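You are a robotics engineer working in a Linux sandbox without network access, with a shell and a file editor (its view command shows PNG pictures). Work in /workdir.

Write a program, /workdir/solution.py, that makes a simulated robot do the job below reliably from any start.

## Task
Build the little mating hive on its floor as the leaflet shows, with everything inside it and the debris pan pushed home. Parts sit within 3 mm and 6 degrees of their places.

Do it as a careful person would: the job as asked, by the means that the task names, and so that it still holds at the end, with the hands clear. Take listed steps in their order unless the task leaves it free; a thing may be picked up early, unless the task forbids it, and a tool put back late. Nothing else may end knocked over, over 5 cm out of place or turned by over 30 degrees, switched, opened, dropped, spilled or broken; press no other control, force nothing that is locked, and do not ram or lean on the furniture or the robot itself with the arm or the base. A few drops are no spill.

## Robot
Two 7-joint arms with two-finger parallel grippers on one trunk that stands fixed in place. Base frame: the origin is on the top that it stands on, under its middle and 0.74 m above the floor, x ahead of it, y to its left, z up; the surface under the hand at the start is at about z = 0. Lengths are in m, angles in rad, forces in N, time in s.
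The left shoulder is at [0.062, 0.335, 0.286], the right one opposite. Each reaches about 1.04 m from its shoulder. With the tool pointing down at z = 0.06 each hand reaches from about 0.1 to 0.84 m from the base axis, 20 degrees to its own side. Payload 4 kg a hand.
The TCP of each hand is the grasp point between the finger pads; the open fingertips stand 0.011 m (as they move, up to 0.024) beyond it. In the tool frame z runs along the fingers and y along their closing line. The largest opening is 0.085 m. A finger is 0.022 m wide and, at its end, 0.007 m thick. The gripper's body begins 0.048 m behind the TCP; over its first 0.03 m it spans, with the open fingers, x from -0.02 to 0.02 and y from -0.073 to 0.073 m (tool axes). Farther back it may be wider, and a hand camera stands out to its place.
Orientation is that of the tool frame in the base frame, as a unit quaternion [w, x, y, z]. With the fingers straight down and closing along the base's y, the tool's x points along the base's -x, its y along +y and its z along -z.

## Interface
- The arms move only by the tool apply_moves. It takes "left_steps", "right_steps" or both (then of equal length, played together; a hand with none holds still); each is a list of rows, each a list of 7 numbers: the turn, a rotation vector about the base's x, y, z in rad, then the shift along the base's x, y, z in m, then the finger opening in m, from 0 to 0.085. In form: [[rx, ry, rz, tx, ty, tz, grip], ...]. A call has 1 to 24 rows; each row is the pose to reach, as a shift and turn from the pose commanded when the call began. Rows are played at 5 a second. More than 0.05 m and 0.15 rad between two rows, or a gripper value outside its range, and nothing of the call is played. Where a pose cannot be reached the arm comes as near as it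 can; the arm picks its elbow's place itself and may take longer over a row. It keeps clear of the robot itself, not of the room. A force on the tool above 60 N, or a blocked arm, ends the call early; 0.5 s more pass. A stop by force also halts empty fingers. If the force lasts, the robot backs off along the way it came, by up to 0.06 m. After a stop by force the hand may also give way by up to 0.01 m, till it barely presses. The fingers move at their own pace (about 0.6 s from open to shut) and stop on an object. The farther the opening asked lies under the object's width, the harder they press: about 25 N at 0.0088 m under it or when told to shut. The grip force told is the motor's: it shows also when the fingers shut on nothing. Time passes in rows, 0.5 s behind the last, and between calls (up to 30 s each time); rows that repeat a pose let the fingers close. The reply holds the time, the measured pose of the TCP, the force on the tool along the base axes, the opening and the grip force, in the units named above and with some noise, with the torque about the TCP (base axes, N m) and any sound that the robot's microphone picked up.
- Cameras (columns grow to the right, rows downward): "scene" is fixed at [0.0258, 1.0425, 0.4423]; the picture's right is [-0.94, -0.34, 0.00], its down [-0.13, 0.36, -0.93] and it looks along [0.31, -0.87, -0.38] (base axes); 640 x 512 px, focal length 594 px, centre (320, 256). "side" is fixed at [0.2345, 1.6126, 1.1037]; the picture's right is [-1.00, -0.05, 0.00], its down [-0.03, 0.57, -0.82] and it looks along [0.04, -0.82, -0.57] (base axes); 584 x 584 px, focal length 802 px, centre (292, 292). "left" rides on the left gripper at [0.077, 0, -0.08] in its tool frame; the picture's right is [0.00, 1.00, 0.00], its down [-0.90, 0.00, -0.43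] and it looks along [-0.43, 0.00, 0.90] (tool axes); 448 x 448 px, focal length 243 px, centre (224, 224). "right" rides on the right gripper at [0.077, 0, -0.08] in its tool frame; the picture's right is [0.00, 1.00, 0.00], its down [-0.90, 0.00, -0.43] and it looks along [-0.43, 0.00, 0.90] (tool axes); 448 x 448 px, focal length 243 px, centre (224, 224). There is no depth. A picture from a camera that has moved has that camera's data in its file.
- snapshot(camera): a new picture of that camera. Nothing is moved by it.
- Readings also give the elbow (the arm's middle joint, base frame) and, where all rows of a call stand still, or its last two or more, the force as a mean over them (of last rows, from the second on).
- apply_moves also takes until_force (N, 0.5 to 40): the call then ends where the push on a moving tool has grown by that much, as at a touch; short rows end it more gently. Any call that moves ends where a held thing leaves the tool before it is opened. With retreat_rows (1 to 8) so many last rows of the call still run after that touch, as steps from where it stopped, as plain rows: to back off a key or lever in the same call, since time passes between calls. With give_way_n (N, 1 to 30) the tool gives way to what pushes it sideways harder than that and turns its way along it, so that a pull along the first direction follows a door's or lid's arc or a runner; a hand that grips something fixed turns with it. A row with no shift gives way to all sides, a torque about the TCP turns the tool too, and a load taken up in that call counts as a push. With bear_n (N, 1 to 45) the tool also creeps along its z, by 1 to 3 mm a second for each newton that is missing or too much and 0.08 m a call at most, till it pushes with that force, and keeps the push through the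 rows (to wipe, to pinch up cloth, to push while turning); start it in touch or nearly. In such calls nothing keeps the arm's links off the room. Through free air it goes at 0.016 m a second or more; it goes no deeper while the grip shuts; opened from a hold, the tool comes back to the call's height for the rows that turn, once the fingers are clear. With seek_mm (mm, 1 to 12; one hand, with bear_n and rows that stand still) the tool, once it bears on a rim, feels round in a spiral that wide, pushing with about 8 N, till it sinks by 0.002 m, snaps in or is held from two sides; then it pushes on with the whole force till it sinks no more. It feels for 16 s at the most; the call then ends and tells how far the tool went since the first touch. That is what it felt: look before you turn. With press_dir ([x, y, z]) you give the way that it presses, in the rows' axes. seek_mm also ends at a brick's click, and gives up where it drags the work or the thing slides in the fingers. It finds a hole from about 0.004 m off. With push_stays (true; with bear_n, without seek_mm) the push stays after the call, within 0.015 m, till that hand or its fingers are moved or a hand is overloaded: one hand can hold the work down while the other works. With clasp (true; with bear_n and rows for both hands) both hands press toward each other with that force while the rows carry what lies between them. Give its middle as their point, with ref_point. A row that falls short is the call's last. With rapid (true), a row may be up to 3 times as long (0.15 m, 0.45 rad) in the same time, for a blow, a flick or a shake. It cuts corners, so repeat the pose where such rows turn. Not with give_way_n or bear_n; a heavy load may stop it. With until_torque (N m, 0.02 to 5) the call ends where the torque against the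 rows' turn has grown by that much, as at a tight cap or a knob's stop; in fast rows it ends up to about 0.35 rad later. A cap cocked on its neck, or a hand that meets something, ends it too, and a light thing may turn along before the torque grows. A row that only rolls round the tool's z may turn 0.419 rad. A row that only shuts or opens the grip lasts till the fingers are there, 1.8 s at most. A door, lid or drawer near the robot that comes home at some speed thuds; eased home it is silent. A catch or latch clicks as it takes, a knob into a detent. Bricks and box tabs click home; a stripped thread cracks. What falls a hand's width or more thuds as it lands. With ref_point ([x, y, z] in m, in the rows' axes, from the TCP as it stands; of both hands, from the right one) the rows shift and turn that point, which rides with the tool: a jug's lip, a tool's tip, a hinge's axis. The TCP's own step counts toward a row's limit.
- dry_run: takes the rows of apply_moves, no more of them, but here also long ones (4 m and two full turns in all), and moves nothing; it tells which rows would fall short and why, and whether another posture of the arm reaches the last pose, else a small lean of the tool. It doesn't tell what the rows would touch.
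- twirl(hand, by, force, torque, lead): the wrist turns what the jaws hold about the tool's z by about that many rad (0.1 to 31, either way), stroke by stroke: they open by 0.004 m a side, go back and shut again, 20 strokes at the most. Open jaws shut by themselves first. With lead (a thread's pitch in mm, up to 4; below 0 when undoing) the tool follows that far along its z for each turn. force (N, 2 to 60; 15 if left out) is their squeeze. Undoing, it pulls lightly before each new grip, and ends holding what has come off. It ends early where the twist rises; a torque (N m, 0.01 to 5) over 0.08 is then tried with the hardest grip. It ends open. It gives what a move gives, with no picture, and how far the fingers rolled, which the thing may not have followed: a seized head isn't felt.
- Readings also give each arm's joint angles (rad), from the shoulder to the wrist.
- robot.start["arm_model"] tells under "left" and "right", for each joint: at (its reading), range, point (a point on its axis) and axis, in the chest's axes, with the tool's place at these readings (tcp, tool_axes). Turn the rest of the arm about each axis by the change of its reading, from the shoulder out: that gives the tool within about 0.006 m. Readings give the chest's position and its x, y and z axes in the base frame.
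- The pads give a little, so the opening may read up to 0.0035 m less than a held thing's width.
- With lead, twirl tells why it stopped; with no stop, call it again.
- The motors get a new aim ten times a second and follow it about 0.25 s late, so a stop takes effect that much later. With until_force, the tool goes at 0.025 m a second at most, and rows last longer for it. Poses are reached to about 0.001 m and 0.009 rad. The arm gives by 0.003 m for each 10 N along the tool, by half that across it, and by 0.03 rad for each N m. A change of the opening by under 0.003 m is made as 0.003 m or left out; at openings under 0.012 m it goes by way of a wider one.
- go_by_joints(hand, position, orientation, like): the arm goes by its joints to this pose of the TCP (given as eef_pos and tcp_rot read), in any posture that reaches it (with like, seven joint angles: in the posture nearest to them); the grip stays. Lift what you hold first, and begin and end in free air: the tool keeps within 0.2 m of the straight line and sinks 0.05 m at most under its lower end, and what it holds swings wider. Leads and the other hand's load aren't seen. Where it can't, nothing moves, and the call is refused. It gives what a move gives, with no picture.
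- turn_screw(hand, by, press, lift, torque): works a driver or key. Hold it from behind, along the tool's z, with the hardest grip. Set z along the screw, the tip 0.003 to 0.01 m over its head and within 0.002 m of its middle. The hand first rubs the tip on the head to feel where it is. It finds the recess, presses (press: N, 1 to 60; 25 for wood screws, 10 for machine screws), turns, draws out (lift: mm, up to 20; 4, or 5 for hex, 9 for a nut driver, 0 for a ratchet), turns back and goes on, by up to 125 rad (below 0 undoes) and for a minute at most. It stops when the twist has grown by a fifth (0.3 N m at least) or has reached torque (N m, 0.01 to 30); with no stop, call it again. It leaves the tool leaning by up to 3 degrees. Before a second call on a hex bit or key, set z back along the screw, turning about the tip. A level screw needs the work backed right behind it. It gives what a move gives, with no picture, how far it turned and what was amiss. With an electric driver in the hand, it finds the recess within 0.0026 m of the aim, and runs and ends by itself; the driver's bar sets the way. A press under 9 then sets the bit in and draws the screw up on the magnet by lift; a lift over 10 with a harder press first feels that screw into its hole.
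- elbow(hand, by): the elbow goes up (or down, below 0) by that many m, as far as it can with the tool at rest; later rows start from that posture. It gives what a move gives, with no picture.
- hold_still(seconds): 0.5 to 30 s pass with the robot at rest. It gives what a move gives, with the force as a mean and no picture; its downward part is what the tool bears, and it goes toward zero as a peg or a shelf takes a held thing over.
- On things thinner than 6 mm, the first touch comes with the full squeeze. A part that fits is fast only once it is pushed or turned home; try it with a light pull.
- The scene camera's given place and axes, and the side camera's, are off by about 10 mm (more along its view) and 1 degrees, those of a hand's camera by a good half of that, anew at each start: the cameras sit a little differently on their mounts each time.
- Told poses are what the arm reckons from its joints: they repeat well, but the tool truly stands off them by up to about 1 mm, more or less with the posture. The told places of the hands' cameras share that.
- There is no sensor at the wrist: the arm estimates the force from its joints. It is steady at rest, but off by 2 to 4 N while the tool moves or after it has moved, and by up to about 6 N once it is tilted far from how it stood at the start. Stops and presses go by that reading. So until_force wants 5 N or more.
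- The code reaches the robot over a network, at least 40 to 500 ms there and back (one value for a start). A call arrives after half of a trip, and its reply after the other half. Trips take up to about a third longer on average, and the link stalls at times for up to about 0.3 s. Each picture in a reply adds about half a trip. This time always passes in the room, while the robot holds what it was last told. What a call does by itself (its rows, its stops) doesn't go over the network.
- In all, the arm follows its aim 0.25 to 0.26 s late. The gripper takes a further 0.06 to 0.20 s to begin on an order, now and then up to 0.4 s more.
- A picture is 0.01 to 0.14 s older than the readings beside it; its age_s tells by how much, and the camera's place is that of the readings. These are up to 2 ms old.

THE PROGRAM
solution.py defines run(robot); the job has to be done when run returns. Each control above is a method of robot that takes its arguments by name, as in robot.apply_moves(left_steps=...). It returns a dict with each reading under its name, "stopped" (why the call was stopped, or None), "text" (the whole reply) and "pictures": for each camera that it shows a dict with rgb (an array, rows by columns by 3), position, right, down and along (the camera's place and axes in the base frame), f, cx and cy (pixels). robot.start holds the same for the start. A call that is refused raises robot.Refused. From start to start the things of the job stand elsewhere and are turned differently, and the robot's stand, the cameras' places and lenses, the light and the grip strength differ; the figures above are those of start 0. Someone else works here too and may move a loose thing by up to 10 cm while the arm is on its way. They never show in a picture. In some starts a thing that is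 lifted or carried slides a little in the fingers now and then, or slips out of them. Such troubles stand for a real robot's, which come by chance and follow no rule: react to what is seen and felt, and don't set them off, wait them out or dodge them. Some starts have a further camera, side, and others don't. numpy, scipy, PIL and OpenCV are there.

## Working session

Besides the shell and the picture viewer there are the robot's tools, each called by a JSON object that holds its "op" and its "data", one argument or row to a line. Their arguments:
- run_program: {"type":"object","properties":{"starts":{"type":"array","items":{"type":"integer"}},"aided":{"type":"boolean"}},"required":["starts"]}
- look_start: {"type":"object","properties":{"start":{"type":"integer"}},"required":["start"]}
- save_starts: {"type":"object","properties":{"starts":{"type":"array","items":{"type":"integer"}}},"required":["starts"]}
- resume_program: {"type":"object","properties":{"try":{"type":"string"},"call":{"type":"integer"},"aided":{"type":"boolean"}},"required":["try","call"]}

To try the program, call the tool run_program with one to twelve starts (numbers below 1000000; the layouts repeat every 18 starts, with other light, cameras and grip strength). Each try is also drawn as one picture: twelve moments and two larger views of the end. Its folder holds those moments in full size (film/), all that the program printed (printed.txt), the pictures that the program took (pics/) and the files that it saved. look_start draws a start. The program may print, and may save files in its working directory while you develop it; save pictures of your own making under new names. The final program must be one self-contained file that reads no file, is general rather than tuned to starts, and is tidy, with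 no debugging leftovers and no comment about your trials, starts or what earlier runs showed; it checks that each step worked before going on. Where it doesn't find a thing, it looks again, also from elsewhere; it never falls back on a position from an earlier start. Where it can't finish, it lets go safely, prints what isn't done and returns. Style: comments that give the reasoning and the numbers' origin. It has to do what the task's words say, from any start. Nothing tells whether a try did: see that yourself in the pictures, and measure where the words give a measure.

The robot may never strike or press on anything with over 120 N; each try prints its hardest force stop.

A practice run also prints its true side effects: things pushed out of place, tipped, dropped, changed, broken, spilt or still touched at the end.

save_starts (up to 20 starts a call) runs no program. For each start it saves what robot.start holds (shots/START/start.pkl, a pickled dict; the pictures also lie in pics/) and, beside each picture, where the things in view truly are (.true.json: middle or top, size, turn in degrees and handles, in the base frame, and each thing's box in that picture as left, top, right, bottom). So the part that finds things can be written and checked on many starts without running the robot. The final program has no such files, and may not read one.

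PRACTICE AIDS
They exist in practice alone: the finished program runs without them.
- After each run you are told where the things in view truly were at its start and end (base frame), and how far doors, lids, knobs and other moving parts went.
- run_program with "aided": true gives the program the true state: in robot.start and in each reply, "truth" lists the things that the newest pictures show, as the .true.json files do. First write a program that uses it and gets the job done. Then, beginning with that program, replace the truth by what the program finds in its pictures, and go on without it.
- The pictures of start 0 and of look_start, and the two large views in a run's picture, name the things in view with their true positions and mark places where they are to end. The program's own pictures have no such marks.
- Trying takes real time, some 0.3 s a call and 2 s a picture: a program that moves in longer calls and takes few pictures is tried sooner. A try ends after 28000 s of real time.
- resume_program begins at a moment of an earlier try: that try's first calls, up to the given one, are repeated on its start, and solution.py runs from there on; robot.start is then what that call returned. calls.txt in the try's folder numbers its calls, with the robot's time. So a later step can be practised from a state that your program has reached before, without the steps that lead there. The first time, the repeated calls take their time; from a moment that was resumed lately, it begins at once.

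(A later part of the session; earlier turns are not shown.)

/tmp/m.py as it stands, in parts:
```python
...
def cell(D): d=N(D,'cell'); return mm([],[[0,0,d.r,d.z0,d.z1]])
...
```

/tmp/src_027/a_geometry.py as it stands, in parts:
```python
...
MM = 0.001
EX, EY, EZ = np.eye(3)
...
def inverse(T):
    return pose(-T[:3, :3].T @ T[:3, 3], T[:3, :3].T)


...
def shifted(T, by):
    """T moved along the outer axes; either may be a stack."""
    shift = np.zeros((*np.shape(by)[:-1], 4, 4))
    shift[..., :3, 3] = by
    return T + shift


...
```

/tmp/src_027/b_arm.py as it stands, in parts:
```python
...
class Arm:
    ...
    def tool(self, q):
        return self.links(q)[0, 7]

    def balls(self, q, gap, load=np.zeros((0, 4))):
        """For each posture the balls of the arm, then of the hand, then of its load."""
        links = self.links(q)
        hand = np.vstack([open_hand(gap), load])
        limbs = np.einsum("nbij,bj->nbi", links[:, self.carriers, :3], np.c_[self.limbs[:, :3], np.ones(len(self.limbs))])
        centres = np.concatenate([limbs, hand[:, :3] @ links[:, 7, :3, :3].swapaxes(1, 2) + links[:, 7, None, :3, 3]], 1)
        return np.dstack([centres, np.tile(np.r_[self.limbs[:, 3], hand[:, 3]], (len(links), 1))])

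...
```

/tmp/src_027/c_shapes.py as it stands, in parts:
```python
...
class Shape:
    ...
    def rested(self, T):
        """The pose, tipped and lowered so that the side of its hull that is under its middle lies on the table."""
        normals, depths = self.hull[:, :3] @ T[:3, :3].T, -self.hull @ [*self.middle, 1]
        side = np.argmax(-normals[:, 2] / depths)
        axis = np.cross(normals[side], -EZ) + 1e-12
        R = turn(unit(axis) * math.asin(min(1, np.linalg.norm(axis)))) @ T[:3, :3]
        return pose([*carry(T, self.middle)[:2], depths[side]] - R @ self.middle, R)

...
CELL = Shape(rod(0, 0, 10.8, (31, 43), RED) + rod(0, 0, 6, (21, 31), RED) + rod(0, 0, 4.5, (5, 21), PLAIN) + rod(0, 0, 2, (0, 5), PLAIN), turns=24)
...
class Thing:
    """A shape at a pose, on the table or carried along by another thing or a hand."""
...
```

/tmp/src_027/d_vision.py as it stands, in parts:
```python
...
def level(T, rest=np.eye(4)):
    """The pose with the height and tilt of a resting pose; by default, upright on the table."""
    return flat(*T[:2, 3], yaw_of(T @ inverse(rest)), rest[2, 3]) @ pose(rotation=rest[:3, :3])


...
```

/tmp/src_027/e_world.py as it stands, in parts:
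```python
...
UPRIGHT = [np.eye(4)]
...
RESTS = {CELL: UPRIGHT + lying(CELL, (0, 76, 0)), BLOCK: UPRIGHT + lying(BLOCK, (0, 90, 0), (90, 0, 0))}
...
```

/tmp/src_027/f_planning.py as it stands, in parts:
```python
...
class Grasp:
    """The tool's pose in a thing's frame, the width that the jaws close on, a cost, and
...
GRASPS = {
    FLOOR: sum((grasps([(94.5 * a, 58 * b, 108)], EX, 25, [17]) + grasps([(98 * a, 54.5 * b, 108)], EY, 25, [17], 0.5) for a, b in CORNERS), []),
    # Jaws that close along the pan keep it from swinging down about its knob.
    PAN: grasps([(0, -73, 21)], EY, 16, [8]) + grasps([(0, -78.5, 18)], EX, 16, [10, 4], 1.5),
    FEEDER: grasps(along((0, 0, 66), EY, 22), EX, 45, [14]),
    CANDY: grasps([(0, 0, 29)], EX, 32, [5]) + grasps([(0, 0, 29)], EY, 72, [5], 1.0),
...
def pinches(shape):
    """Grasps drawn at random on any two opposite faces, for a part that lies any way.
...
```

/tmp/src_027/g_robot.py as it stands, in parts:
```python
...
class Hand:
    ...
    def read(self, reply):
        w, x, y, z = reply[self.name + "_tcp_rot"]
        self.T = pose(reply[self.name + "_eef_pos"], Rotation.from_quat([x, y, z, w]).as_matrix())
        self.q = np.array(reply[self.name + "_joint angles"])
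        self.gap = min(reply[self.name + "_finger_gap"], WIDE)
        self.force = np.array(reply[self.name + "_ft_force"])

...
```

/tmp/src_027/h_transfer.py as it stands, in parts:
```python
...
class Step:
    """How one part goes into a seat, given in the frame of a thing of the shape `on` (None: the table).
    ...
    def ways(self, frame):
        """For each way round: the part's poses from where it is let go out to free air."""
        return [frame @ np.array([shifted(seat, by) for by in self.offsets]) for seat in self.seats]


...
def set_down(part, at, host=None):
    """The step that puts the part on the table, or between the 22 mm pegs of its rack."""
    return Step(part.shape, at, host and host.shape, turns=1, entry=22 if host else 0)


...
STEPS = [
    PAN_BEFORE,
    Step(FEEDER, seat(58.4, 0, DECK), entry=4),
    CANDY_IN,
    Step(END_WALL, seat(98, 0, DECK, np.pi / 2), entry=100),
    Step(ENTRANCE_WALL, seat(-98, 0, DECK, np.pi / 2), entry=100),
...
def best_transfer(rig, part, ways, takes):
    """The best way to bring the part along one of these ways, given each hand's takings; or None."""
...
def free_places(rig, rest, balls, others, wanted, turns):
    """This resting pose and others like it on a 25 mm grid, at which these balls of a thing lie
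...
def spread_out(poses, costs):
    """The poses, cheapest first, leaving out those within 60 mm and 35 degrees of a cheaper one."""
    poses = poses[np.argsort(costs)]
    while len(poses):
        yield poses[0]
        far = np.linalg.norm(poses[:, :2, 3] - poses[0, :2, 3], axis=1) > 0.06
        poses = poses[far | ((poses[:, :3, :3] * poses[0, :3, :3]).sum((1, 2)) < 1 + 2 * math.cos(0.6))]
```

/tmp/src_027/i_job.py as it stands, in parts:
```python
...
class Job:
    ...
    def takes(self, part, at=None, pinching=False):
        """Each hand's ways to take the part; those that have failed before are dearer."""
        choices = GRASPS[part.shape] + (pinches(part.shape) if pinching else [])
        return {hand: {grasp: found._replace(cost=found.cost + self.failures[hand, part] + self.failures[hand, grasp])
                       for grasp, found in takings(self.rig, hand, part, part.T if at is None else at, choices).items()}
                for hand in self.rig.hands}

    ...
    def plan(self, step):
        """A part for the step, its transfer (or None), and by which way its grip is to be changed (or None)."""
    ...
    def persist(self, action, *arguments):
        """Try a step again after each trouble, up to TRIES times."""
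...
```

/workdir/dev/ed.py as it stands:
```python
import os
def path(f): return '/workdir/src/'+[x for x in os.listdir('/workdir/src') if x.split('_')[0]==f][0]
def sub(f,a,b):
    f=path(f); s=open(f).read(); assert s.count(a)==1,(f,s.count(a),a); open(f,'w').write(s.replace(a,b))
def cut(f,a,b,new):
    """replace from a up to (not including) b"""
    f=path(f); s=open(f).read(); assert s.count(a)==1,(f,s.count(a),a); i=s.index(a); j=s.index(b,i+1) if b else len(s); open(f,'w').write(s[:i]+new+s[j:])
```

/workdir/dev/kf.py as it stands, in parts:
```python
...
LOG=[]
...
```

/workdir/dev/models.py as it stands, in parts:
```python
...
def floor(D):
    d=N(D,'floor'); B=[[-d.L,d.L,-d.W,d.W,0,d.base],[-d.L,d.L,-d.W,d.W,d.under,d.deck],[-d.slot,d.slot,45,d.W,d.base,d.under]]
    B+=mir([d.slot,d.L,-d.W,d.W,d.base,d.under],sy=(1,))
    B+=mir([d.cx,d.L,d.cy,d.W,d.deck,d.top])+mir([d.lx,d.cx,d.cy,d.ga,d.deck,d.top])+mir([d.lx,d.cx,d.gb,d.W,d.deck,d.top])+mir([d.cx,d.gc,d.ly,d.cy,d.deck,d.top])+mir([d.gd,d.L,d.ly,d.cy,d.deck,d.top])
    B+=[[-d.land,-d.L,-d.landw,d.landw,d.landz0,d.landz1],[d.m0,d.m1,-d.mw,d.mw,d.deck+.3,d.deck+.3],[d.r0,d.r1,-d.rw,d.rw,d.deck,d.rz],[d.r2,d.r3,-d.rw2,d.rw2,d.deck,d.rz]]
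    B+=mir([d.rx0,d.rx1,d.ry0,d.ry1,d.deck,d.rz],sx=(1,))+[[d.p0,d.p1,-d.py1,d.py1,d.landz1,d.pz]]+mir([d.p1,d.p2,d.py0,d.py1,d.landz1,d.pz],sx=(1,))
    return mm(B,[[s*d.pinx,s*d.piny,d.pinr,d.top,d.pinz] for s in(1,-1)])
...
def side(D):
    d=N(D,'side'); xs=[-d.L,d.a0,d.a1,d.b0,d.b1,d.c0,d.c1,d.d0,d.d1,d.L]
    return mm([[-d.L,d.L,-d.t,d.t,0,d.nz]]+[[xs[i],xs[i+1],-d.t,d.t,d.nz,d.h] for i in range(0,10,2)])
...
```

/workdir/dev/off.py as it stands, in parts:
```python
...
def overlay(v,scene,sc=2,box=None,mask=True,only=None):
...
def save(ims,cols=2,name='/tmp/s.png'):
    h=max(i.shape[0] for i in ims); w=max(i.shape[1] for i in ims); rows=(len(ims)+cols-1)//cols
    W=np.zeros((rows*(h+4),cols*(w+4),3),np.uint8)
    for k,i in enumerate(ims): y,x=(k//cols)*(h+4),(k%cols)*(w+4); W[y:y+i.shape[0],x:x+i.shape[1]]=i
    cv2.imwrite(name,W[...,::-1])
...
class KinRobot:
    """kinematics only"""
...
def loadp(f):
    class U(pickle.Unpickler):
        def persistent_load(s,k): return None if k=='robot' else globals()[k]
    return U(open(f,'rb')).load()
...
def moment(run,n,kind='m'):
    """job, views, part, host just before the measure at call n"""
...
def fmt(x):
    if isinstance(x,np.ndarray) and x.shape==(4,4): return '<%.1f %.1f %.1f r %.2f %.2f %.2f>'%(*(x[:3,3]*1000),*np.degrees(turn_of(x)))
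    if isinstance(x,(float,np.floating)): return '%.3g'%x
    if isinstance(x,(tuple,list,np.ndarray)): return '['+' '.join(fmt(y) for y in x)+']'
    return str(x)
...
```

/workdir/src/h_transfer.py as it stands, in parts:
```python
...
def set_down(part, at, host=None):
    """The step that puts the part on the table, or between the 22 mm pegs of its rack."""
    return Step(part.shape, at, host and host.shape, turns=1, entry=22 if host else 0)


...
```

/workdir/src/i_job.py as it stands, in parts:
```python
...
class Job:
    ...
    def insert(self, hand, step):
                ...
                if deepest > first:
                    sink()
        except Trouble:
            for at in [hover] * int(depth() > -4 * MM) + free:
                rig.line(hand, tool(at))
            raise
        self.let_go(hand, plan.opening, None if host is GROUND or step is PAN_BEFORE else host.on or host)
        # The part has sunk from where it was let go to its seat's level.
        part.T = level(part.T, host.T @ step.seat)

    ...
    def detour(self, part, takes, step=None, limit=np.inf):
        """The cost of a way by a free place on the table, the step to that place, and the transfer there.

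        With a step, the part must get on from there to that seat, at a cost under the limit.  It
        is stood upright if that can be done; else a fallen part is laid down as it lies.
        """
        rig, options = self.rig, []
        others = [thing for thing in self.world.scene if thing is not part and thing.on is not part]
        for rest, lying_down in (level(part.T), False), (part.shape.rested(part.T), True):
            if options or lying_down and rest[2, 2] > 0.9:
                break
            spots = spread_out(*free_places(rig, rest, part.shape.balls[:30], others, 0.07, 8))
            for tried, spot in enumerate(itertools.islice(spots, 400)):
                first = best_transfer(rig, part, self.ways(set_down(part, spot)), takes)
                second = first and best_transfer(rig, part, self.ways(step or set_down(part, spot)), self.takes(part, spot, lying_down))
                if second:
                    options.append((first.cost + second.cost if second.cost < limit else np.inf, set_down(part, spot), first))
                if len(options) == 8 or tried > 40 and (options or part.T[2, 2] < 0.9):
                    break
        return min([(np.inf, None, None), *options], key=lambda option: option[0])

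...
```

View /workdir/runs/027_start38/film.png

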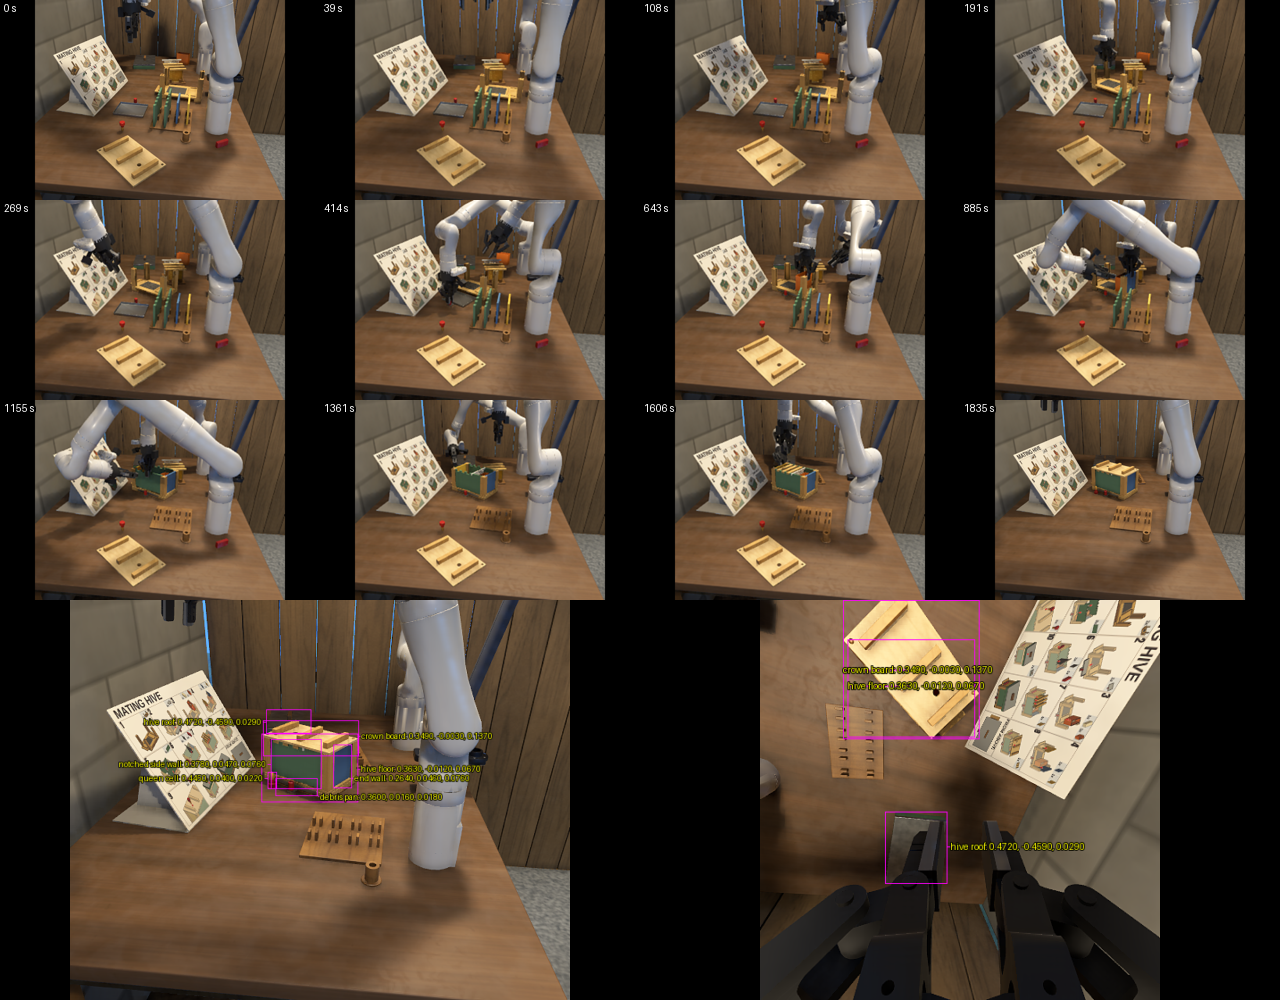

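```bash
cd /workdir; cat src/f_planning.py | sed -n 1,400p
```

```text
# ----------------------------------------------------------------------------
# Planning: room to move, grasps, postures and routes.
# ----------------------------------------------------------------------------
NO_BALLS = np.zeros((0, 4))
AMPLE = 0.05
WIDE = 0.085
SWIVELS = np.array([0, -0.3, 0.3, -0.65, 0.65, -1.0, 1.0])


def room_from_things(balls, things, table=True):
    """For each set of balls, how near it comes to the things or the table (AMPLE at most)."""
    flat_list = balls.reshape(-1, 4)
    undersides = flat_list[:, 2] - flat_list[:, 3]
    gaps = np.minimum(undersides, AMPLE) if table else np.full(len(undersides), AMPLE)
    for thing in things:
        T, shape = thing.T, thing.shape
        near = np.flatnonzero(undersides < thing.middle()[2] + abs(T[2, :3]) @ shape.half + AMPLE)
        local = (flat_list[near, :3] - T[:3, 3]) @ T[:3, :3]
        close = (np.maximum(abs(local - shape.middle) - shape.half, 0) ** 2).sum(1) < (flat_list[near, 3] + AMPLE) ** 2
        near = near[close]
        gaps[near] = np.minimum(gaps[near], shape.distance(local[close]) - flat_list[near, 3])
    return gaps.reshape(balls.shape[:-1]).min(-1)


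def room_from_balls(balls, others):
    """For each set of balls, how near it comes to other balls (one set for all, or one for each)."""
    balls, others = np.float32(balls), np.float32(others)
    a, b = balls[..., :3], others[..., :3]
    squares = (a * a).sum(-1)[..., None] + (b * b).sum(-1)[..., None, :] - 2 * a @ b.swapaxes(-1, -2)
    return (np.sqrt(abs(squares)) - balls[..., 3:] - others[..., None, :, 3]).min((-1, -2))


def placed(tools, balls):
    """The balls of a tool frame at each of these poses."""
    centres = balls[:, :3] @ tools[..., :3, :3].swapaxes(-1, -2) + tools[..., None, :3, 3]
    return np.concatenate([centres, np.broadcast_to(balls[:, 3:], (*centres.shape[:-1], 1))], -1)


def raised(T, heights):
    return shifted(T, np.outer(heights, EZ))


class Space:
    """The room that one arm has among some things and the rest of the robot.

    The limbs' shapes and paths are less exactly known than the hand's, so they are
    given 8 mm more from things; the robot itself is given 18 mm more, since
    it refuses to come closer than about 15 mm to itself.
    """

    def __init__(self, arm, things, others, gap, load=NO_BALLS):
        self.arm, self.things, self.gap, self.load = arm, things, gap, load
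        self.others = np.vstack([TRUNK_BALLS, others])

    def room(self, q, hand_too=True):
        out, carriers = [np.zeros(0)], self.arm.carriers
        column, upper, limbs = (carriers == 0).sum(), (carriers <= 1).sum(), len(carriers)
        for i in range(0, len(q), 200):
            balls = self.arm.balls(q[i:i + 200], self.gap, self.load)
            from_robot = np.minimum(room_from_balls(balls[:, column:], self.others),
                                    room_from_balls(balls[:, (carriers <= 3).sum():], balls[:, :upper]))
            from_things = room_from_things(balls[:, column:limbs], self.things) - 8 * MM
            if hand_too:
                from_things = np.minimum(from_things, room_from_things(balls[:, limbs:], self.things))
            out.append(np.minimum(from_robot - 18 * MM, from_things))
        return np.concatenate(out)

    def postures(self, lines, hand_too=False):
        """For each line of tool poses: the best postures along it, and what they cost (inf: none).

        Dear are a swung elbow, little room, joints near their stops, and a stretched
        elbow or wrist, where small steps of the tool ask for large ones of the joints.
        """
        count, length = lines.shape[:2]
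        best, costs = np.zeros((count, length, 7)), np.full(count, np.inf)
        for swivel in SWIVELS:
            todo = np.flatnonzero(costs > abs(swivel) + 0.15)
            if len(todo) == 0:
                break
            q, good = self.arm.solve(lines[todo], swivel)
            q, good = q.reshape(-1, length, 7), good.reshape(-1, length).all(1)
            good &= (abs(np.diff(q, axis=1)) < 1.5).all((1, 2))
            todo, q = todo[good], q[good]
            room = self.room(q.reshape(-1, 7), hand_too).reshape(-1, length).min(1)
            cost = (abs(swivel) + 40 * (0.03 - room).clip(0) + np.where(room > 0.012 * hand_too, 0, np.inf)
                    + 5 * (0.25 - self.arm.slack(q).min(1)).clip(0) + 3 * (0.6 - q[..., 3].min(1)).clip(0)
                    + 4 * (0.35 - abs(q[..., 5]).min(1)).clip(0))
            better = cost < costs[todo]
            best[todo[better]], costs[todo[better]] = q[better], cost[better]
        return best, costs

    def route(self, start, goal, lean=np.pi):
        """Postures that lead from start to goal by straight moves of the joints, or None.

        lean is how far a load may tip on the way.  20 mm of room are wanted, except
        near the ends, and less is put up with only if there is no such way.
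        """
        ends = np.array([start, goal])
        end_rooms = self.room(ends)
        uprights = self.arm.links(ends)[:, 7, 2, :3]

        def passable(q, spare=0.0):
            tools = self.arm.links(q)[:, 7]
            needed = np.minimum(wanted + spare, (np.minimum(end_rooms, 0.01) - MM + 0.15 * travels(q[:, None] - ends)).min(1))
            level = (tools[:, 2, :3] @ uprights.T).max(1) > math.cos(lean + math.acos(min(1, uprights[0] @ uprights[1])) / 2) - (lean > 2)
            return level & (self.room(q) >= needed)

        upright = uprights[0] if lean < np.pi / 2 else None
        for wanted, find_stops in ((0.02, lambda: ends[:0]),
                                   (0.02, lambda: self.by_places(ends, 60, 0.08, upright, passable)),
                                   (0.012, lambda: self.by_places(ends, 200, 0.14, upright, passable)),
                                   (0.012, lambda: self.explored(ends, passable)),
                                   (0.005, lambda: self.by_places(ends, 400, 0.2, upright, passable)),
                                   (0.005, lambda: self.explored(ends, passable))):
            route = shortest(np.vstack([ends, find_stops()]), passable)
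            if route:
                return route
        return None

    def by_places(self, ends, count, spread, upright, passable):
        """Free postures that lie aside from the straight way between the ends, above it, or drawn in
        toward the column.  If a direction in the tool is given, that stands upright in them."""
        straight = ends[0] + DICE.uniform(-0.3, 1.3, (count, 1)).clip(0, 1) * (ends[1] - ends[0])
        tools, (aside, above, inward) = self.arm.links(straight)[:, 7], DICE.uniform(0, 1, (3, count, 1))
        tools[:, :3, 3] += (aside * DICE.normal(0, spread, (count, 3)) + above * (0.15 + spread) * EZ
                            + inward ** 2 * 0.6 * (self.arm.shoulder - tools[:, :3, 3]) * [1, 1, 0])
        if upright is not None:
            tools[:, :3, :3] = Rotation.from_rotvec(np.cross(tools[:, :3, :3] @ upright, EZ)).as_matrix() @ tools[:, :3, :3]
        q, good = self.arm.settle(straight + DICE.normal(0, spread, (count, 7)) * [2, 0, 2, 0, 0, 0, 0], tools, 10)
        q = q[good & (self.arm.slack(q) > 0.1)]
        return q[passable(q, 5 * MM)]

    def explored(self, ends, passable):
        """The postures of a way that is found by growing a tree from either end till the two meet."""
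        count, strides = 24, np.arange(1, 13)[:, None] * 0.012
        nodes, parents, sides = ends, np.array([0, 1]), np.array([0, 1])
        for side in [0, 1] * 100:
            own, other = np.flatnonzero(sides == side), np.flatnonzero(sides != side)
            # A third of the shoots aim at the other tree, a third high up, and a third anywhere near.
            targets = DICE.choice(other[-count:], count // 3)
            aims = np.vstack([nodes[targets], crooks(count // 3), nodes[DICE.choice(own, count // 3)] + DICE.normal(0, 0.3, (count // 3, 7))])
            aims[count // 3:] = aims[count // 3:].clip(self.arm.low + 0.1, self.arm.high - 0.1)
            roots = own[travels(aims[:, None] - nodes[own]).argmin(1)]
            ways = (aims - nodes[roots])[:, None]
            shoots = nodes[roots, None] + ways * (strides / (travels(ways)[..., None] + 1e-9)).clip(0, 1)
            lengths = passable(shoots.reshape(-1, 7), MM).reshape(count, -1).cumprod(1).sum(1)
            tips, grown = shoots[np.arange(count), lengths - 1], lengths > 0
            for i in np.flatnonzero(grown & (travels(tips - aims) < 1e-6))[:1]:
                if i < len(targets):
                    path = {roots[i], targets[i]}
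                    while not path >= set(parents[list(path)]):
                        path.update(parents[list(path)])
                    return nodes[list(path - {0, 1})]
            nodes, parents, sides = np.vstack([nodes, tips[grown]]), np.r_[parents, roots[grown]], np.r_[sides, sides[roots[grown]]]
        return ends[:0]


def shortest(nodes, passable):
    """The shortest way from the first posture to the second over any of the others, or None.

    The moves of the shortest way are tried, and what proves blocked is struck out.
    """
    # Each stop on the way costs as much as 0.15 m of travel.
    lengths, checked = travels(nodes[:, None] - nodes) + 0.15, set()
    for _ in range(600):
        distances, previous = dijkstra(lengths, directed=False, indices=1, return_predecessors=True)
        if np.isinf(distances[0]):
            break
        path = [0]
        while path[-1] != 1:
            path.append(previous[path[-1]])
        for a, b in set(itertools.pairwise(path)) - checked:
            q = on_the_way(nodes[[a, b]], 0.015)
            if not (passable(q[len(q) // 12::6]).all() and passable(q).all()):
                lengths[a, b] = lengths[b, a] = np.inf
                break
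            checked.add((a, b))
        else:
            return list(nodes[path[1:]])
    return None


def crooks(count):
    """Postures, drawn at random, with the arm raised into a crook over its own column."""
    azimuth, lean, forearm, roll = DICE.uniform([-2.2, -0.7, 0.7, -2.5], [1.6, 0.4, 1.3, 2.5], (count, 4)).T
    return np.c_[azimuth, lean, 0 * lean, forearm - lean, 0 * lean, np.full(count, 1.7), roll]


# About how far the hand's outermost parts move for each radian of each joint.
LEVERS = np.array([0.7, 0.7, 0.5, 0.55, 0.35, 0.35, 0.15])


def travels(changes):
    """About how far the hand moves for these changes of the posture."""
    return np.linalg.norm(changes * LEVERS, axis=-1)


def on_the_way(route, spacing):
    """Postures all along a route, so close that no part of the arm goes farther than the spacing between two."""
    return np.vstack([a + steps(abs(b - a) @ LEVERS, spacing)[:, None] * (b - a) for a, b in itertools.pairwise(route)])


class Grasp:
    """The tool's pose in a thing's frame, the width that the jaws close on, a cost, and
    whether the open jaws come and go straight along the fingers rather than from above."""

    def __init__(self, tool, width, cost=0.0, straight=False):
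        self.tool, self.width, self.cost, self.straight = tool, width, cost, straight


def way_off(tools, straight):
    """The direction in which the open jaws leave: always in the pads' plane, and the more
    along the fingers the more level that lies."""
    y, z = tools[..., :3, 1], tools[..., :3, 2]
    return unit(np.where(np.array(straight)[..., None], -z, EZ - y[..., 2:] * y - abs(y[..., 2:]) * z))


def open_hand(gap):
    return np.vstack([HAND_BALLS, finger_balls(min(gap, WIDE))])


def grasps(centres, across, width, beyond, cost=0.0):
    """Grasps from every side round the line on which the jaws close, with the camera either way.

    The pads meet the thing at one of the centres (mm) and the fingertips reach beyond it
    by one of these lengths; the earlier a centre is named and the longer the length, the better.
    """
    found = []
    for (i, centre), extra in itertools.product(enumerate(centres), beyond):
        for pitch, sign in itertools.product(np.radians(np.arange(0, 360, 12)), (1, -1)):
            y = sign * unit(across)
            z = turn(y * pitch) @ (-EZ if abs(y[2]) < 0.9 else EX)
            tool = pose(np.array(centre) * MM + z * (extra * MM - fingertip(width * MM)), np.array([np.cross(y, z), y, z]).T)
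            found.append(Grasp(tool, width * MM, cost + 0.5 * ((i + 1) // 2) + 75 * MM * (beyond[0] - extra)))
    return found


def along(centre, axis, *offsets):
    """The centre, and the places either way from it along an axis."""
    return [centre] + [centre + sign * offset * axis for offset in offsets for sign in (1, -1)]


CORNERS = list(itertools.product((1, -1), repeat=2))
GRASPS = {
    FLOOR: sum((grasps([(94.5 * a, 58 * b, 108)], EX, 25, [17]) + grasps([(98 * a, 54.5 * b, 108)], EY, 25, [17], 0.5) for a, b in CORNERS), []),
    # Jaws that close along the pan keep it from swinging down about its knob.
    PAN: grasps([(0, -73, 21)], EY, 16, [8]) + grasps([(0, -78.5, 18)], EX, 16, [10, 4], 1.5),
    FEEDER: grasps(along((0, 0, 66), EY, 22), EX, 45, [14]),
    CANDY: grasps([(0, 0, 29)], EX, 32, [5]) + grasps([(0, 0, 29)], EY, 72, [5], 1.0),
    END_WALL: grasps(along((0, 0, 91), EX, 24), EY, 8, [17, 8]),
    ENTRANCE_WALL: grasps(along((0, 0, 91), EX, 24), EY, 8, [17, 8]),
    SIDE_WALL: grasps(along((0, 0, 85), EX, 40), EY, 8, [15, 6]),
    EXCLUDER: grasps(along((0, 0, 94), EY, 25), EX, 6, [9, 4]),
    BLOCK: grasps(along((0, 0, 17), EX, 4, 7.5), EY, 50, [7, 3]) + grasps(along((0, 0, 16), EY, 14), EX, 12, [7, 2]),
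    FRAME: grasps(along((0, 0, 82), EY, 25), EX, 18, [12, 8, 4]),
    # The crown board hangs level from its middle batten only; the others serve to fetch it from afar.
    CROWN: (grasps(along((0, 0, 16), EY, 20, 36), EX, 14, [7, 3])
            + sum((grasps([(82 * a, 36 * b, 17.5)], EX, 14, [5], 9.0) for a, b in CORNERS), [])),
    CELL: sum((grasps([(0, 0, 38)], turn(EZ * angle) @ EX, 21.6, [4]) for angle in np.radians(np.arange(0, 180, 15))), []),
    ROOF: grasps(along((0, 0, 48), EX, 16), EY, 14, [8, 3]) + grasps([(0, 0, 48)], EX, 60, [8, 3], 0.7),
}


def bite(shape, tools, width):
    """For each tool pose in the shape's frame: on how many square millimetres both pads lie on it."""
    x, back = np.mgrid[-10:11:2, 1:26:2].reshape(2, -1) * MM
    pads = np.array([np.c_[x, np.full(len(x), side * (width / 2 - 0.8 * MM)), fingertip(width) - back, 0 * x] for side in (1, -1)])
    points = placed(tools[:, None], pads.reshape(-1, 4))[..., :3]
    return 4 * (shape.distance(points.reshape(-1, 3)) == 0).reshape(-1, 2, len(x)).all(1).sum(1)


@functools.cache
def pinches(shape):
    """Grasps drawn at random on any two opposite faces, for a part that lies any way.

    They are the dearer the less of the pads is used and the farther the part's middle lies from them.
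    """
    boxes = np.flatnonzero(~shape.round) if shape is not FLOOR else []
    # On its broad side the feeder just fits between the jaws, from bottom to rim.
    found = grasps([(14, 0, 40), (-14, 0, 40)], EZ, 80, [12], 4.0) if shape is FEEDER else []
    found = [grasp for grasp in found if grasp.tool[0, 2] * grasp.tool[0, 3] < -0.8 * abs(grasp.tool[0, 3])]
    alone, count = [Thing("part", shape, np.eye(4))], 8000
    for i, j, axis in itertools.product(boxes, boxes, range(3)):
        low, high = np.maximum(shape.low[i], shape.low[j]), np.minimum(shape.high[i], shape.high[j])
        width, across = shape.high[j, axis] - shape.low[i, axis], np.eye(3)[axis]
        low[axis] = high[axis] = shape.low[i, axis] + width / 2
        if not 0 < width < 0.075 or (high > low).sum() < 2:
            continue
        y = DICE.choice([1, -1], (count, 1)) * across
        z = spins(across, np.radians(DICE.choice(np.r_[0:360:15, 0:360:45, 0:360:90], count))) @ np.roll(across, 1)
        x = np.cross(y, z)
        tips = DICE.uniform(low, high, (count, 3)) + DICE.uniform(0, 12 * MM, (count, 1)) * z + DICE.uniform(-9 * MM, 9 * MM, (count, 1)) * x
        # The tips' corners stop 1.6 mm short of the far side, on which the part may be lying.
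        beyond = (tips - shape.middle) * np.sign(z) + 11 * MM * abs(x) - shape.half + 1.6 * MM
        tips -= beyond.clip(0) * np.sign(z) * (abs(z) > 0.45)
        tools = poses_of(np.stack([x, y, z], 2), tips - fingertip(width) * z)
        tools = tools[room_from_things(placed(tools, finger_balls(width + 4 * MM)), alone, False) > MM][:1200]
        tools = tools[room_from_things(placed(tools, HAND_BALLS), alone, False) > 4 * MM]
        areas, tips = bite(shape, tools, width), tools[:, :3, 3] + fingertip(width) * tools[:, :3, 2]
        costs = 2 + (250 - areas).clip(0) / 60 + 25 * np.linalg.norm(np.cross(tips - shape.middle, across), axis=1)
        found += [Grasp(tools[k], width, costs[k], True) for k in np.flatnonzero(areas > 45)[:int(120 + 4000 * (high - low).sum())]]
    return found


def push(pitch, sign):
    """Nearly shut fingers, 3 mm over the pan's tab and 4 mm behind its knob."""
    gap, y, z = 5 * MM, sign * EX, turn(EX * pitch) @ -EZ
    tips = [(0, back * MM, (6 + 11 * abs(math.sin(pitch))) * MM) for back in range(-130, -80)]
    tools = np.array([pose(tip - z * fingertip(gap), np.array([np.cross(y, z), y, z]).T) for tip in tips])
    knob = Thing("knob", Shape(rod(0, -73, 8, (3, 28), RED)), np.eye(4))
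    return Grasp(tools[room_from_things(placed(tools, finger_balls(gap)), [knob], False) > 4 * MM][-1], gap)


PUSHES = [push(pitch, sign) for pitch in np.radians(np.arange(-48, 49, 12)) for sign in (1, -1)]
# Nearly shut fingers, lengthwise in the feeder, 5 mm over the candy.
PRESSES = [Grasp(pose(EZ * (CANDY.most[2] + 5 * MM + fingertip(5 * MM)), np.diag([-sign, sign, -1])), 5 * MM) for sign in (1, -1)]
```

```bash
cd /workdir; cat > /tmp/a.py <<'E'
exec(open('/workdir/dev/off.py').read())
job,V,part,host=moment('027_start38',893,'h'); 
job2=loadp('/workdir/runs/027_start38/fail.pkl'); cell=job2.world.cell; part.T=cell.T
print(fmt(inverse(job2.floor.T)@cell.T))
save([overlay(v,job.world.scene+[part],2,only=[part]) for v in V[-2:]])
for p in False,True:
    t=time.time(); tk=job2.takes(cell,pinching=p); print(p,{h.name:len(x) for h,x in tk.items()},time.time()-t)
    for h,x in tk.items():
        for g in sorted(x,key=lambda g:x[g].cost+g.cost)[:5]: print(h.name,fmt(g.tool[:3,3]*1000),fmt(g.tool[:3,2]),g.width,g.cost,x[g].cost)
print(len(GRASPS[CELL]),len(pinches(CELL)))
E
python3 /tmp/a.py
```

```text
<-61.3 -86.1 43.5 r 179.01 -17.02 -0.11>
False {'left': 0, 'right': 0} 0.8332757949829102
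True {'left': 0, 'right': 0} 0.8207948207855225
720 0
```

View /tmp/s.png

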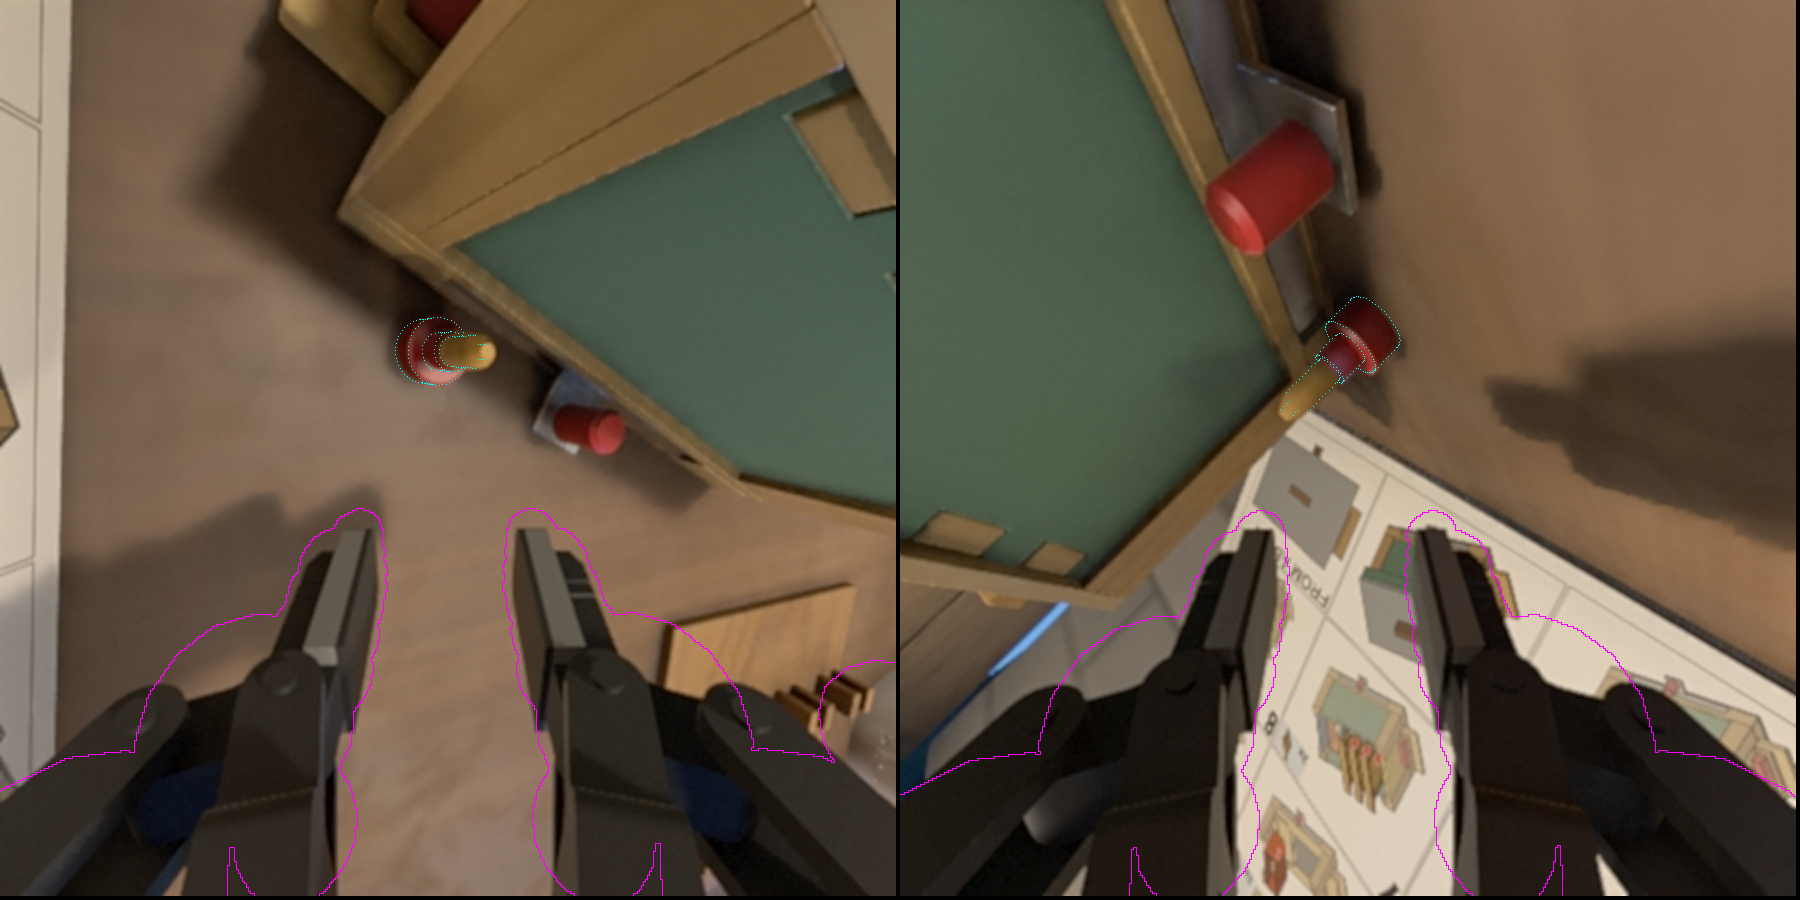

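```bash
cd /workdir; cat dev/kf.py; grep -H "held thing left\|slipped out\|isn't seen in the jaws" runs/02[3-7]*/notes.txt | grep -v "\] stopped" | sed 's/runs.//; s/.notes.txt//' | cut -c1-100;  grep -H "didn't come up" runs/0{19,2}*/notes.txt | sed 's/runs.//; s/.notes.txt//' | cut -c1-100
```

```text
"""planning for fallen parts: kf.py "[(layout, step, rest, seed)...]" """
import sys; _a=sys.argv; __name__='kf'
exec(open('/workdir/dev/kin.py').read())
LOG=[]
def NOTE(*a):
    if a[0]=='TROUBLE': LOG.append('!'+str(a[1])[:40])
    if a[0]=='PASS': LOG.append('pass(%.0f)'%a[-1])
    if a[0]=='TAKE': LOG.append('take(%s %s%.0f c%.0f)'%(a[2][0],'xyz'[abs(a[6]).argmax()],a[8],a[10]))
RESTK={'x':(90,0,0),'X':(-90,0,0),'y':(0,90,0),'Y':(0,-90,0),'u':(180,0,0),'c':(0,76,0),'f':(0,88,0),'0':(0,0,0)}
def fallen(L,k,rest,seed):
    job=loadp(f'/tmp/kin/{L}_{k}.pkl'); r=KinRobot(pickle.load(open(f'/workdir/shots/{L}/start.pkl','rb'))); job.rig.robot=r
    for h in job.rig.hands: r.q[h.name]=h.q; r.gap[h.name]=h.gap
    W=job.world; part=job.unplaced(STEPS[k].shape)[0]; part.fix_to(None); c=part.middle(); rng=np.random.default_rng(seed)
    R=lying(part.shape,RESTK[rest])[0]; others=[t for t in W.scene if t is not part]
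    for i in range(3000):
        p=c[:2]+rng.normal(0,.04+i*1e-4,2); T=flat(*p,rng.uniform(0,6.3))@R; b=placed(T,part.shape.balls)
        if room_from_things(b,others,False)>0 and W.on_table(b[:,:2]).all() and min(room_from_balls(b,h.column()) for h in job.rig.hands)>0 and reach_cost(job.rig,T[:3,3])<.45: break
    part.T=T
    return job,part
if len(_a)>1:
  for L,k,rest,seed in eval(_a[1]):
    job,part=fallen(L,k,rest,seed); LOG.clear(); t0=time.time(); TRIES=3; at=part.middle()
    try: job.persist(job.place,STEPS[k]); res='ok'
    except Trouble as e: res='GAVE UP'
    except Exception: res='EXC '+traceback.format_exc()[-600:]
    print((L,k,rest,seed),part.name,np.round(at[:2],2),res,'%.0fs'%(time.time()-t0),' '.join(LOG),flush=True)
023_start12:[558] TROUBLE the left arm was stopped on its way (stopped (left hand): the held thing l
026_start10:[102] TROUBLE the debris pan isn't seen in the jaws
027_start38:[871] TROUBLE the left arm was stopped on its way (stopped (left hand): the held thing l
019_start1:[358] TROUBLE the side wall didn't come up
020_start9:[242] TROUBLE the end wall didn't come up
021_start0:[58] TROUBLE the floor didn't come up
021_start0:[213] TROUBLE the feeder didn't come up
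021_start3:[157] TROUBLE the feeder didn't come up
021_start7:[180] TROUBLE the feeder didn't come up
022_start17:[288] TROUBLE the entrance block didn't come up
023_start3:[54] TROUBLE the floor didn't come up
023_start3:[445] TROUBLE the excluder didn't come up
023_start7:[207] TROUBLE the candy didn't come up
023_start7:[623] TROUBLE the excluder didn't come up
026_start8:[691] TROUBLE the entrance block didn't come up
026_start8:[789] TROUBLE the frame didn't come up
026_start8:[980] TROUBLE the frame didn't come up
027_start27:[547] TROUBLE the frame didn't come up
027_start27:[621] TROUBLE the frame didn't come up
027_start38:[82] TROUBLE the debris pan didn't come up
```

```bash
cd /workdir; ls /tmp/kin | wc -l; cat dev/kin.py; cat > /tmp/e.py <<'E'
exec(open('/workdir/dev/ed.py').read())
sub('f','''    alone, count = [Thing("part", shape, np.eye(4))], 8000
''','''    if shape is CELL:
        # Stood on its cap, the cell can be had from aslant only by the cap's upper edge.
        return [Grasp(shifted(grasp.tool, -5 * MM * EZ), grasp.width, 2.0) for grasp in GRASPS[CELL] if grasp.tool[2, 2] > 0]
    alone, count = [Thing("part", shape, np.eye(4))], 8000
''')
sub('h','''    return Step(part.shape, at, host and host.shape, turns=1, entry=22 if host else 0)''',
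'''    rolls = part.shape is CELL and abs(at[2, 2]) < 0.9
    return Step(part.shape, at, host and host.shape, turns=8 if rolls else 1, entry=22 if host else 0)''')
sub('i','''        part.T = level(part.T, host.T @ step.seat)''','''        part.T = level(part.T, host.T @ shifted(end, -step.drop * MM * EZ))''')
sub('i','''        is stood upright if that can be done; else a fallen part is laid down as it lies.''','''        is stood upright if that can be done; else a fallen part is laid down as it lies, or on a side.''')
sub('i','''        for rest, lying_down in (level(part.T), False), (part.shape.rested(part.T), True):
            if options or lying_down and rest[2, 2] > 0.9:
                break
''','''        for lying_down, rest in enumerate([level(part.T), part.shape.rested(part.T), *RESTS.get(part.shape, UPRIGHT)[1:]]):
            if options or lying_down and rest[2, 2] > 0.9:
                break
''')
sub('i','''self.takes(part, spot, lying_down))''','''self.takes(part, spot, lying_down > 0))''')
E
python3 /tmp/e.py
cat > /tmp/a.py <<'E'
import sys; sys.argv=['x']
exec(open('/workdir/dev/kf.py').read())
job=loadp('/workdir/runs/027_start38/fail.pkl'); r=KinRobot(pickle.load(open(f'/workdir/shots/2/start.pkl','rb'))); job.rig.robot=r
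for h in job.rig.hands: r.q[h.name]=h.q; r.gap[h.name]=h.gap
t0=time.time(); tk=job.takes(job.world.cell,pinching=True); print({h.name:len(x) for h,x in tk.items()})
print(job.plan(STEPS[13])[2],time.time()-t0)
try: job.persist(job.place,STEPS[13]); print('ok')
except Trouble as e: print(e)
print(LOG,time.time()-t0)
E
python3 /tmp/a.py
```

```text
114
"""whole job on a kinematic robot with perfect knowledge: tests planning only; saves the job before each step"""
exec(open('/workdir/dev/off.py').read())
import traceback
V=len(sys.argv)>2
def NOTE(*a):
    if a[0] in('TROUBLE','PASS') or (V and a[0] in ('TAKE','put down at')): print('   ',*['%.1f'%x if isinstance(x,float) else x for x in a if not (isinstance(x,np.ndarray))],flush=True)
Job.survey=lambda s:None; Job.locate=lambda s,h,p:None; Job.measure=lambda s,*a,**k:Support(1,1,1,999); Job.pictures=lambda s,h:[]
Hand.holds=lambda s:True
def kin_job(L):
    W,_=true_world(L); r=KinRobot(pickle.load(open(f'/workdir/shots/{L}/start.pkl','rb'))); job=Job(r); job.world=job.rig.world=W; job.floor=W.floor; rig=job.rig
    for h in rig.hands:
        r.q[h.name]=h.arm.solve(pose((0.33,0.2*np.sign(h.arm.shoulder[1]),0.45),DOWN),0)[0][0]
    rig.call('hold_still',seconds=1)
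    for h in rig.hands: h.aim=h.T
    return job,r
if __name__=='__main__':
  os.makedirs('/tmp/kin',exist_ok=True)
  for L in eval(sys.argv[1]):
    job,r=kin_job(L); t0=time.time(); print('==',L,flush=True)
    try:
        for k,step in enumerate(STEPS):
            job.failures.clear(); savep(job,f'/tmp/kin/{L}_{k}.pkl')
            job.persist(job.place_pan) if k==0 else job.persist(job.place,step)
        job.stand_back()
        print('   done calls',r.n,'sim %.0f cpu %.0f'%(r.t,time.time()-t0),flush=True)
    except Trouble as e: print('   GAVE UP',e,flush=True)
    except Exception: traceback.print_exc()
{'left': 19, 'right': 10}
from hand to hand 76.47130465507507
ok
['take(l x46 c13)', 'pass(11)'] 160.42092633247375
```

```bash
cd /workdir; cat > /tmp/a.py <<'E'
import sys; sys.argv=['x']
exec(open('/workdir/dev/kf.py').read())
job=loadp('/workdir/runs/027_start38/fail.pkl'); r=KinRobot(pickle.load(open(f'/workdir/shots/2/start.pkl','rb'))); job.rig.robot=r
for h in job.rig.hands: r.q[h.name]=h.q; r.gap[h.name]=h.gap
cell=job.world.cell; rig=job.rig
tk=job.takes(cell,pinching=True)
for h,x in tk.items():
    print(h.name,[(round(np.degrees(np.arccos(g.tool[2,2]))),round(x[g].cost,1)) for g in x])
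rest=RESTS[CELL][1]; print(fmt(rest)); others=[t for t in job.world.scene if t is not cell]
for spot in itertools.islice(spread_out(*free_places(rig,rest,cell.shape.balls[:30],others,.07,8)),10):
    t0=time.time(); first=best_transfer(rig,cell,job.ways(set_down(cell,spot)),tk); second=best_transfer(rig,cell,job.ways(STEPS[13]),job.takes(cell,spot,True))
    print(fmt(spot),first and first.cost,second and second.cost,time.time()-t0)
E
python3 /tmp/a.py
```

```text
left [(48, np.float64(5.7)), (36, np.float64(1.9)), (24, np.float64(0.9)), (36, np.float64(1.9)), (48, np.float64(5.7)), (24, np.float64(3.1)), (36, np.float64(3.1)), (36, np.float64(5.7)), (36, np.float64(5.7)), (48, np.float64(5.4)), (36, np.float64(1.9)), (24, np.float64(1.4)), (36, np.float64(1.9)), (48, np.float64(5.4)), (48, np.float64(5.4)), (36, np.float64(1.9)), (24, np.float64(0.9)), (36, np.float64(1.9)), (48, np.float64(5.4))]
right [(24, np.float64(1.1)), (24, np.float64(3.3)), (36, np.float64(6.1)), (36, np.float64(6.1)), (24, np.float64(1.4)), (24, np.float64(0.9)), (36, np.float64(3.0)), (36, np.float64(3.0)), (36, np.float64(4.3)), (36, np.float64(4.3))]
<-20.9 0.0 3.0 r 0.00 76.00 0.00>
<425.0 150.0 3.0 r 29.75 71.82 -38.07> None 3.719216636561614 1.7444558143615723
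<425.0 150.0 3.0 r -86.44 35.81 110.64> None 3.6086215635726213 2.197474479675293
<425.0 150.0 3.0 r -110.82 0.00 141.84> None 4.596654353052437 1.4386911392211914
<475.0 100.0 3.0 r -86.44 35.81 110.64> None 3.5831501478555134 1.4800848960876465
<175.0 50.0 3.0 r 86.44 35.81 -110.64> None 4.512047487874346 1.417970895767212
<175.0 25.0 3.0 r -110.82 0.00 141.84> None 7.468097689537143 1.3680987358093262
<400.0 175.0 3.0 r 86.44 35.81 -110.64> 13.700385508492504 None 1.296534776687622
<400.0 175.0 3.0 r 58.86 58.86 -75.34> 14.331501458457588 5.771223163740468 1.5025994777679443
<125.0 -25.0 3.0 r 0.00 76.00 0.00> None 6.0544430773912215 1.4682328701019287
<125.0 0.0 3.0 r -29.75 71.82 38.07> None 4.896586437032311 1.4584333896636963
```

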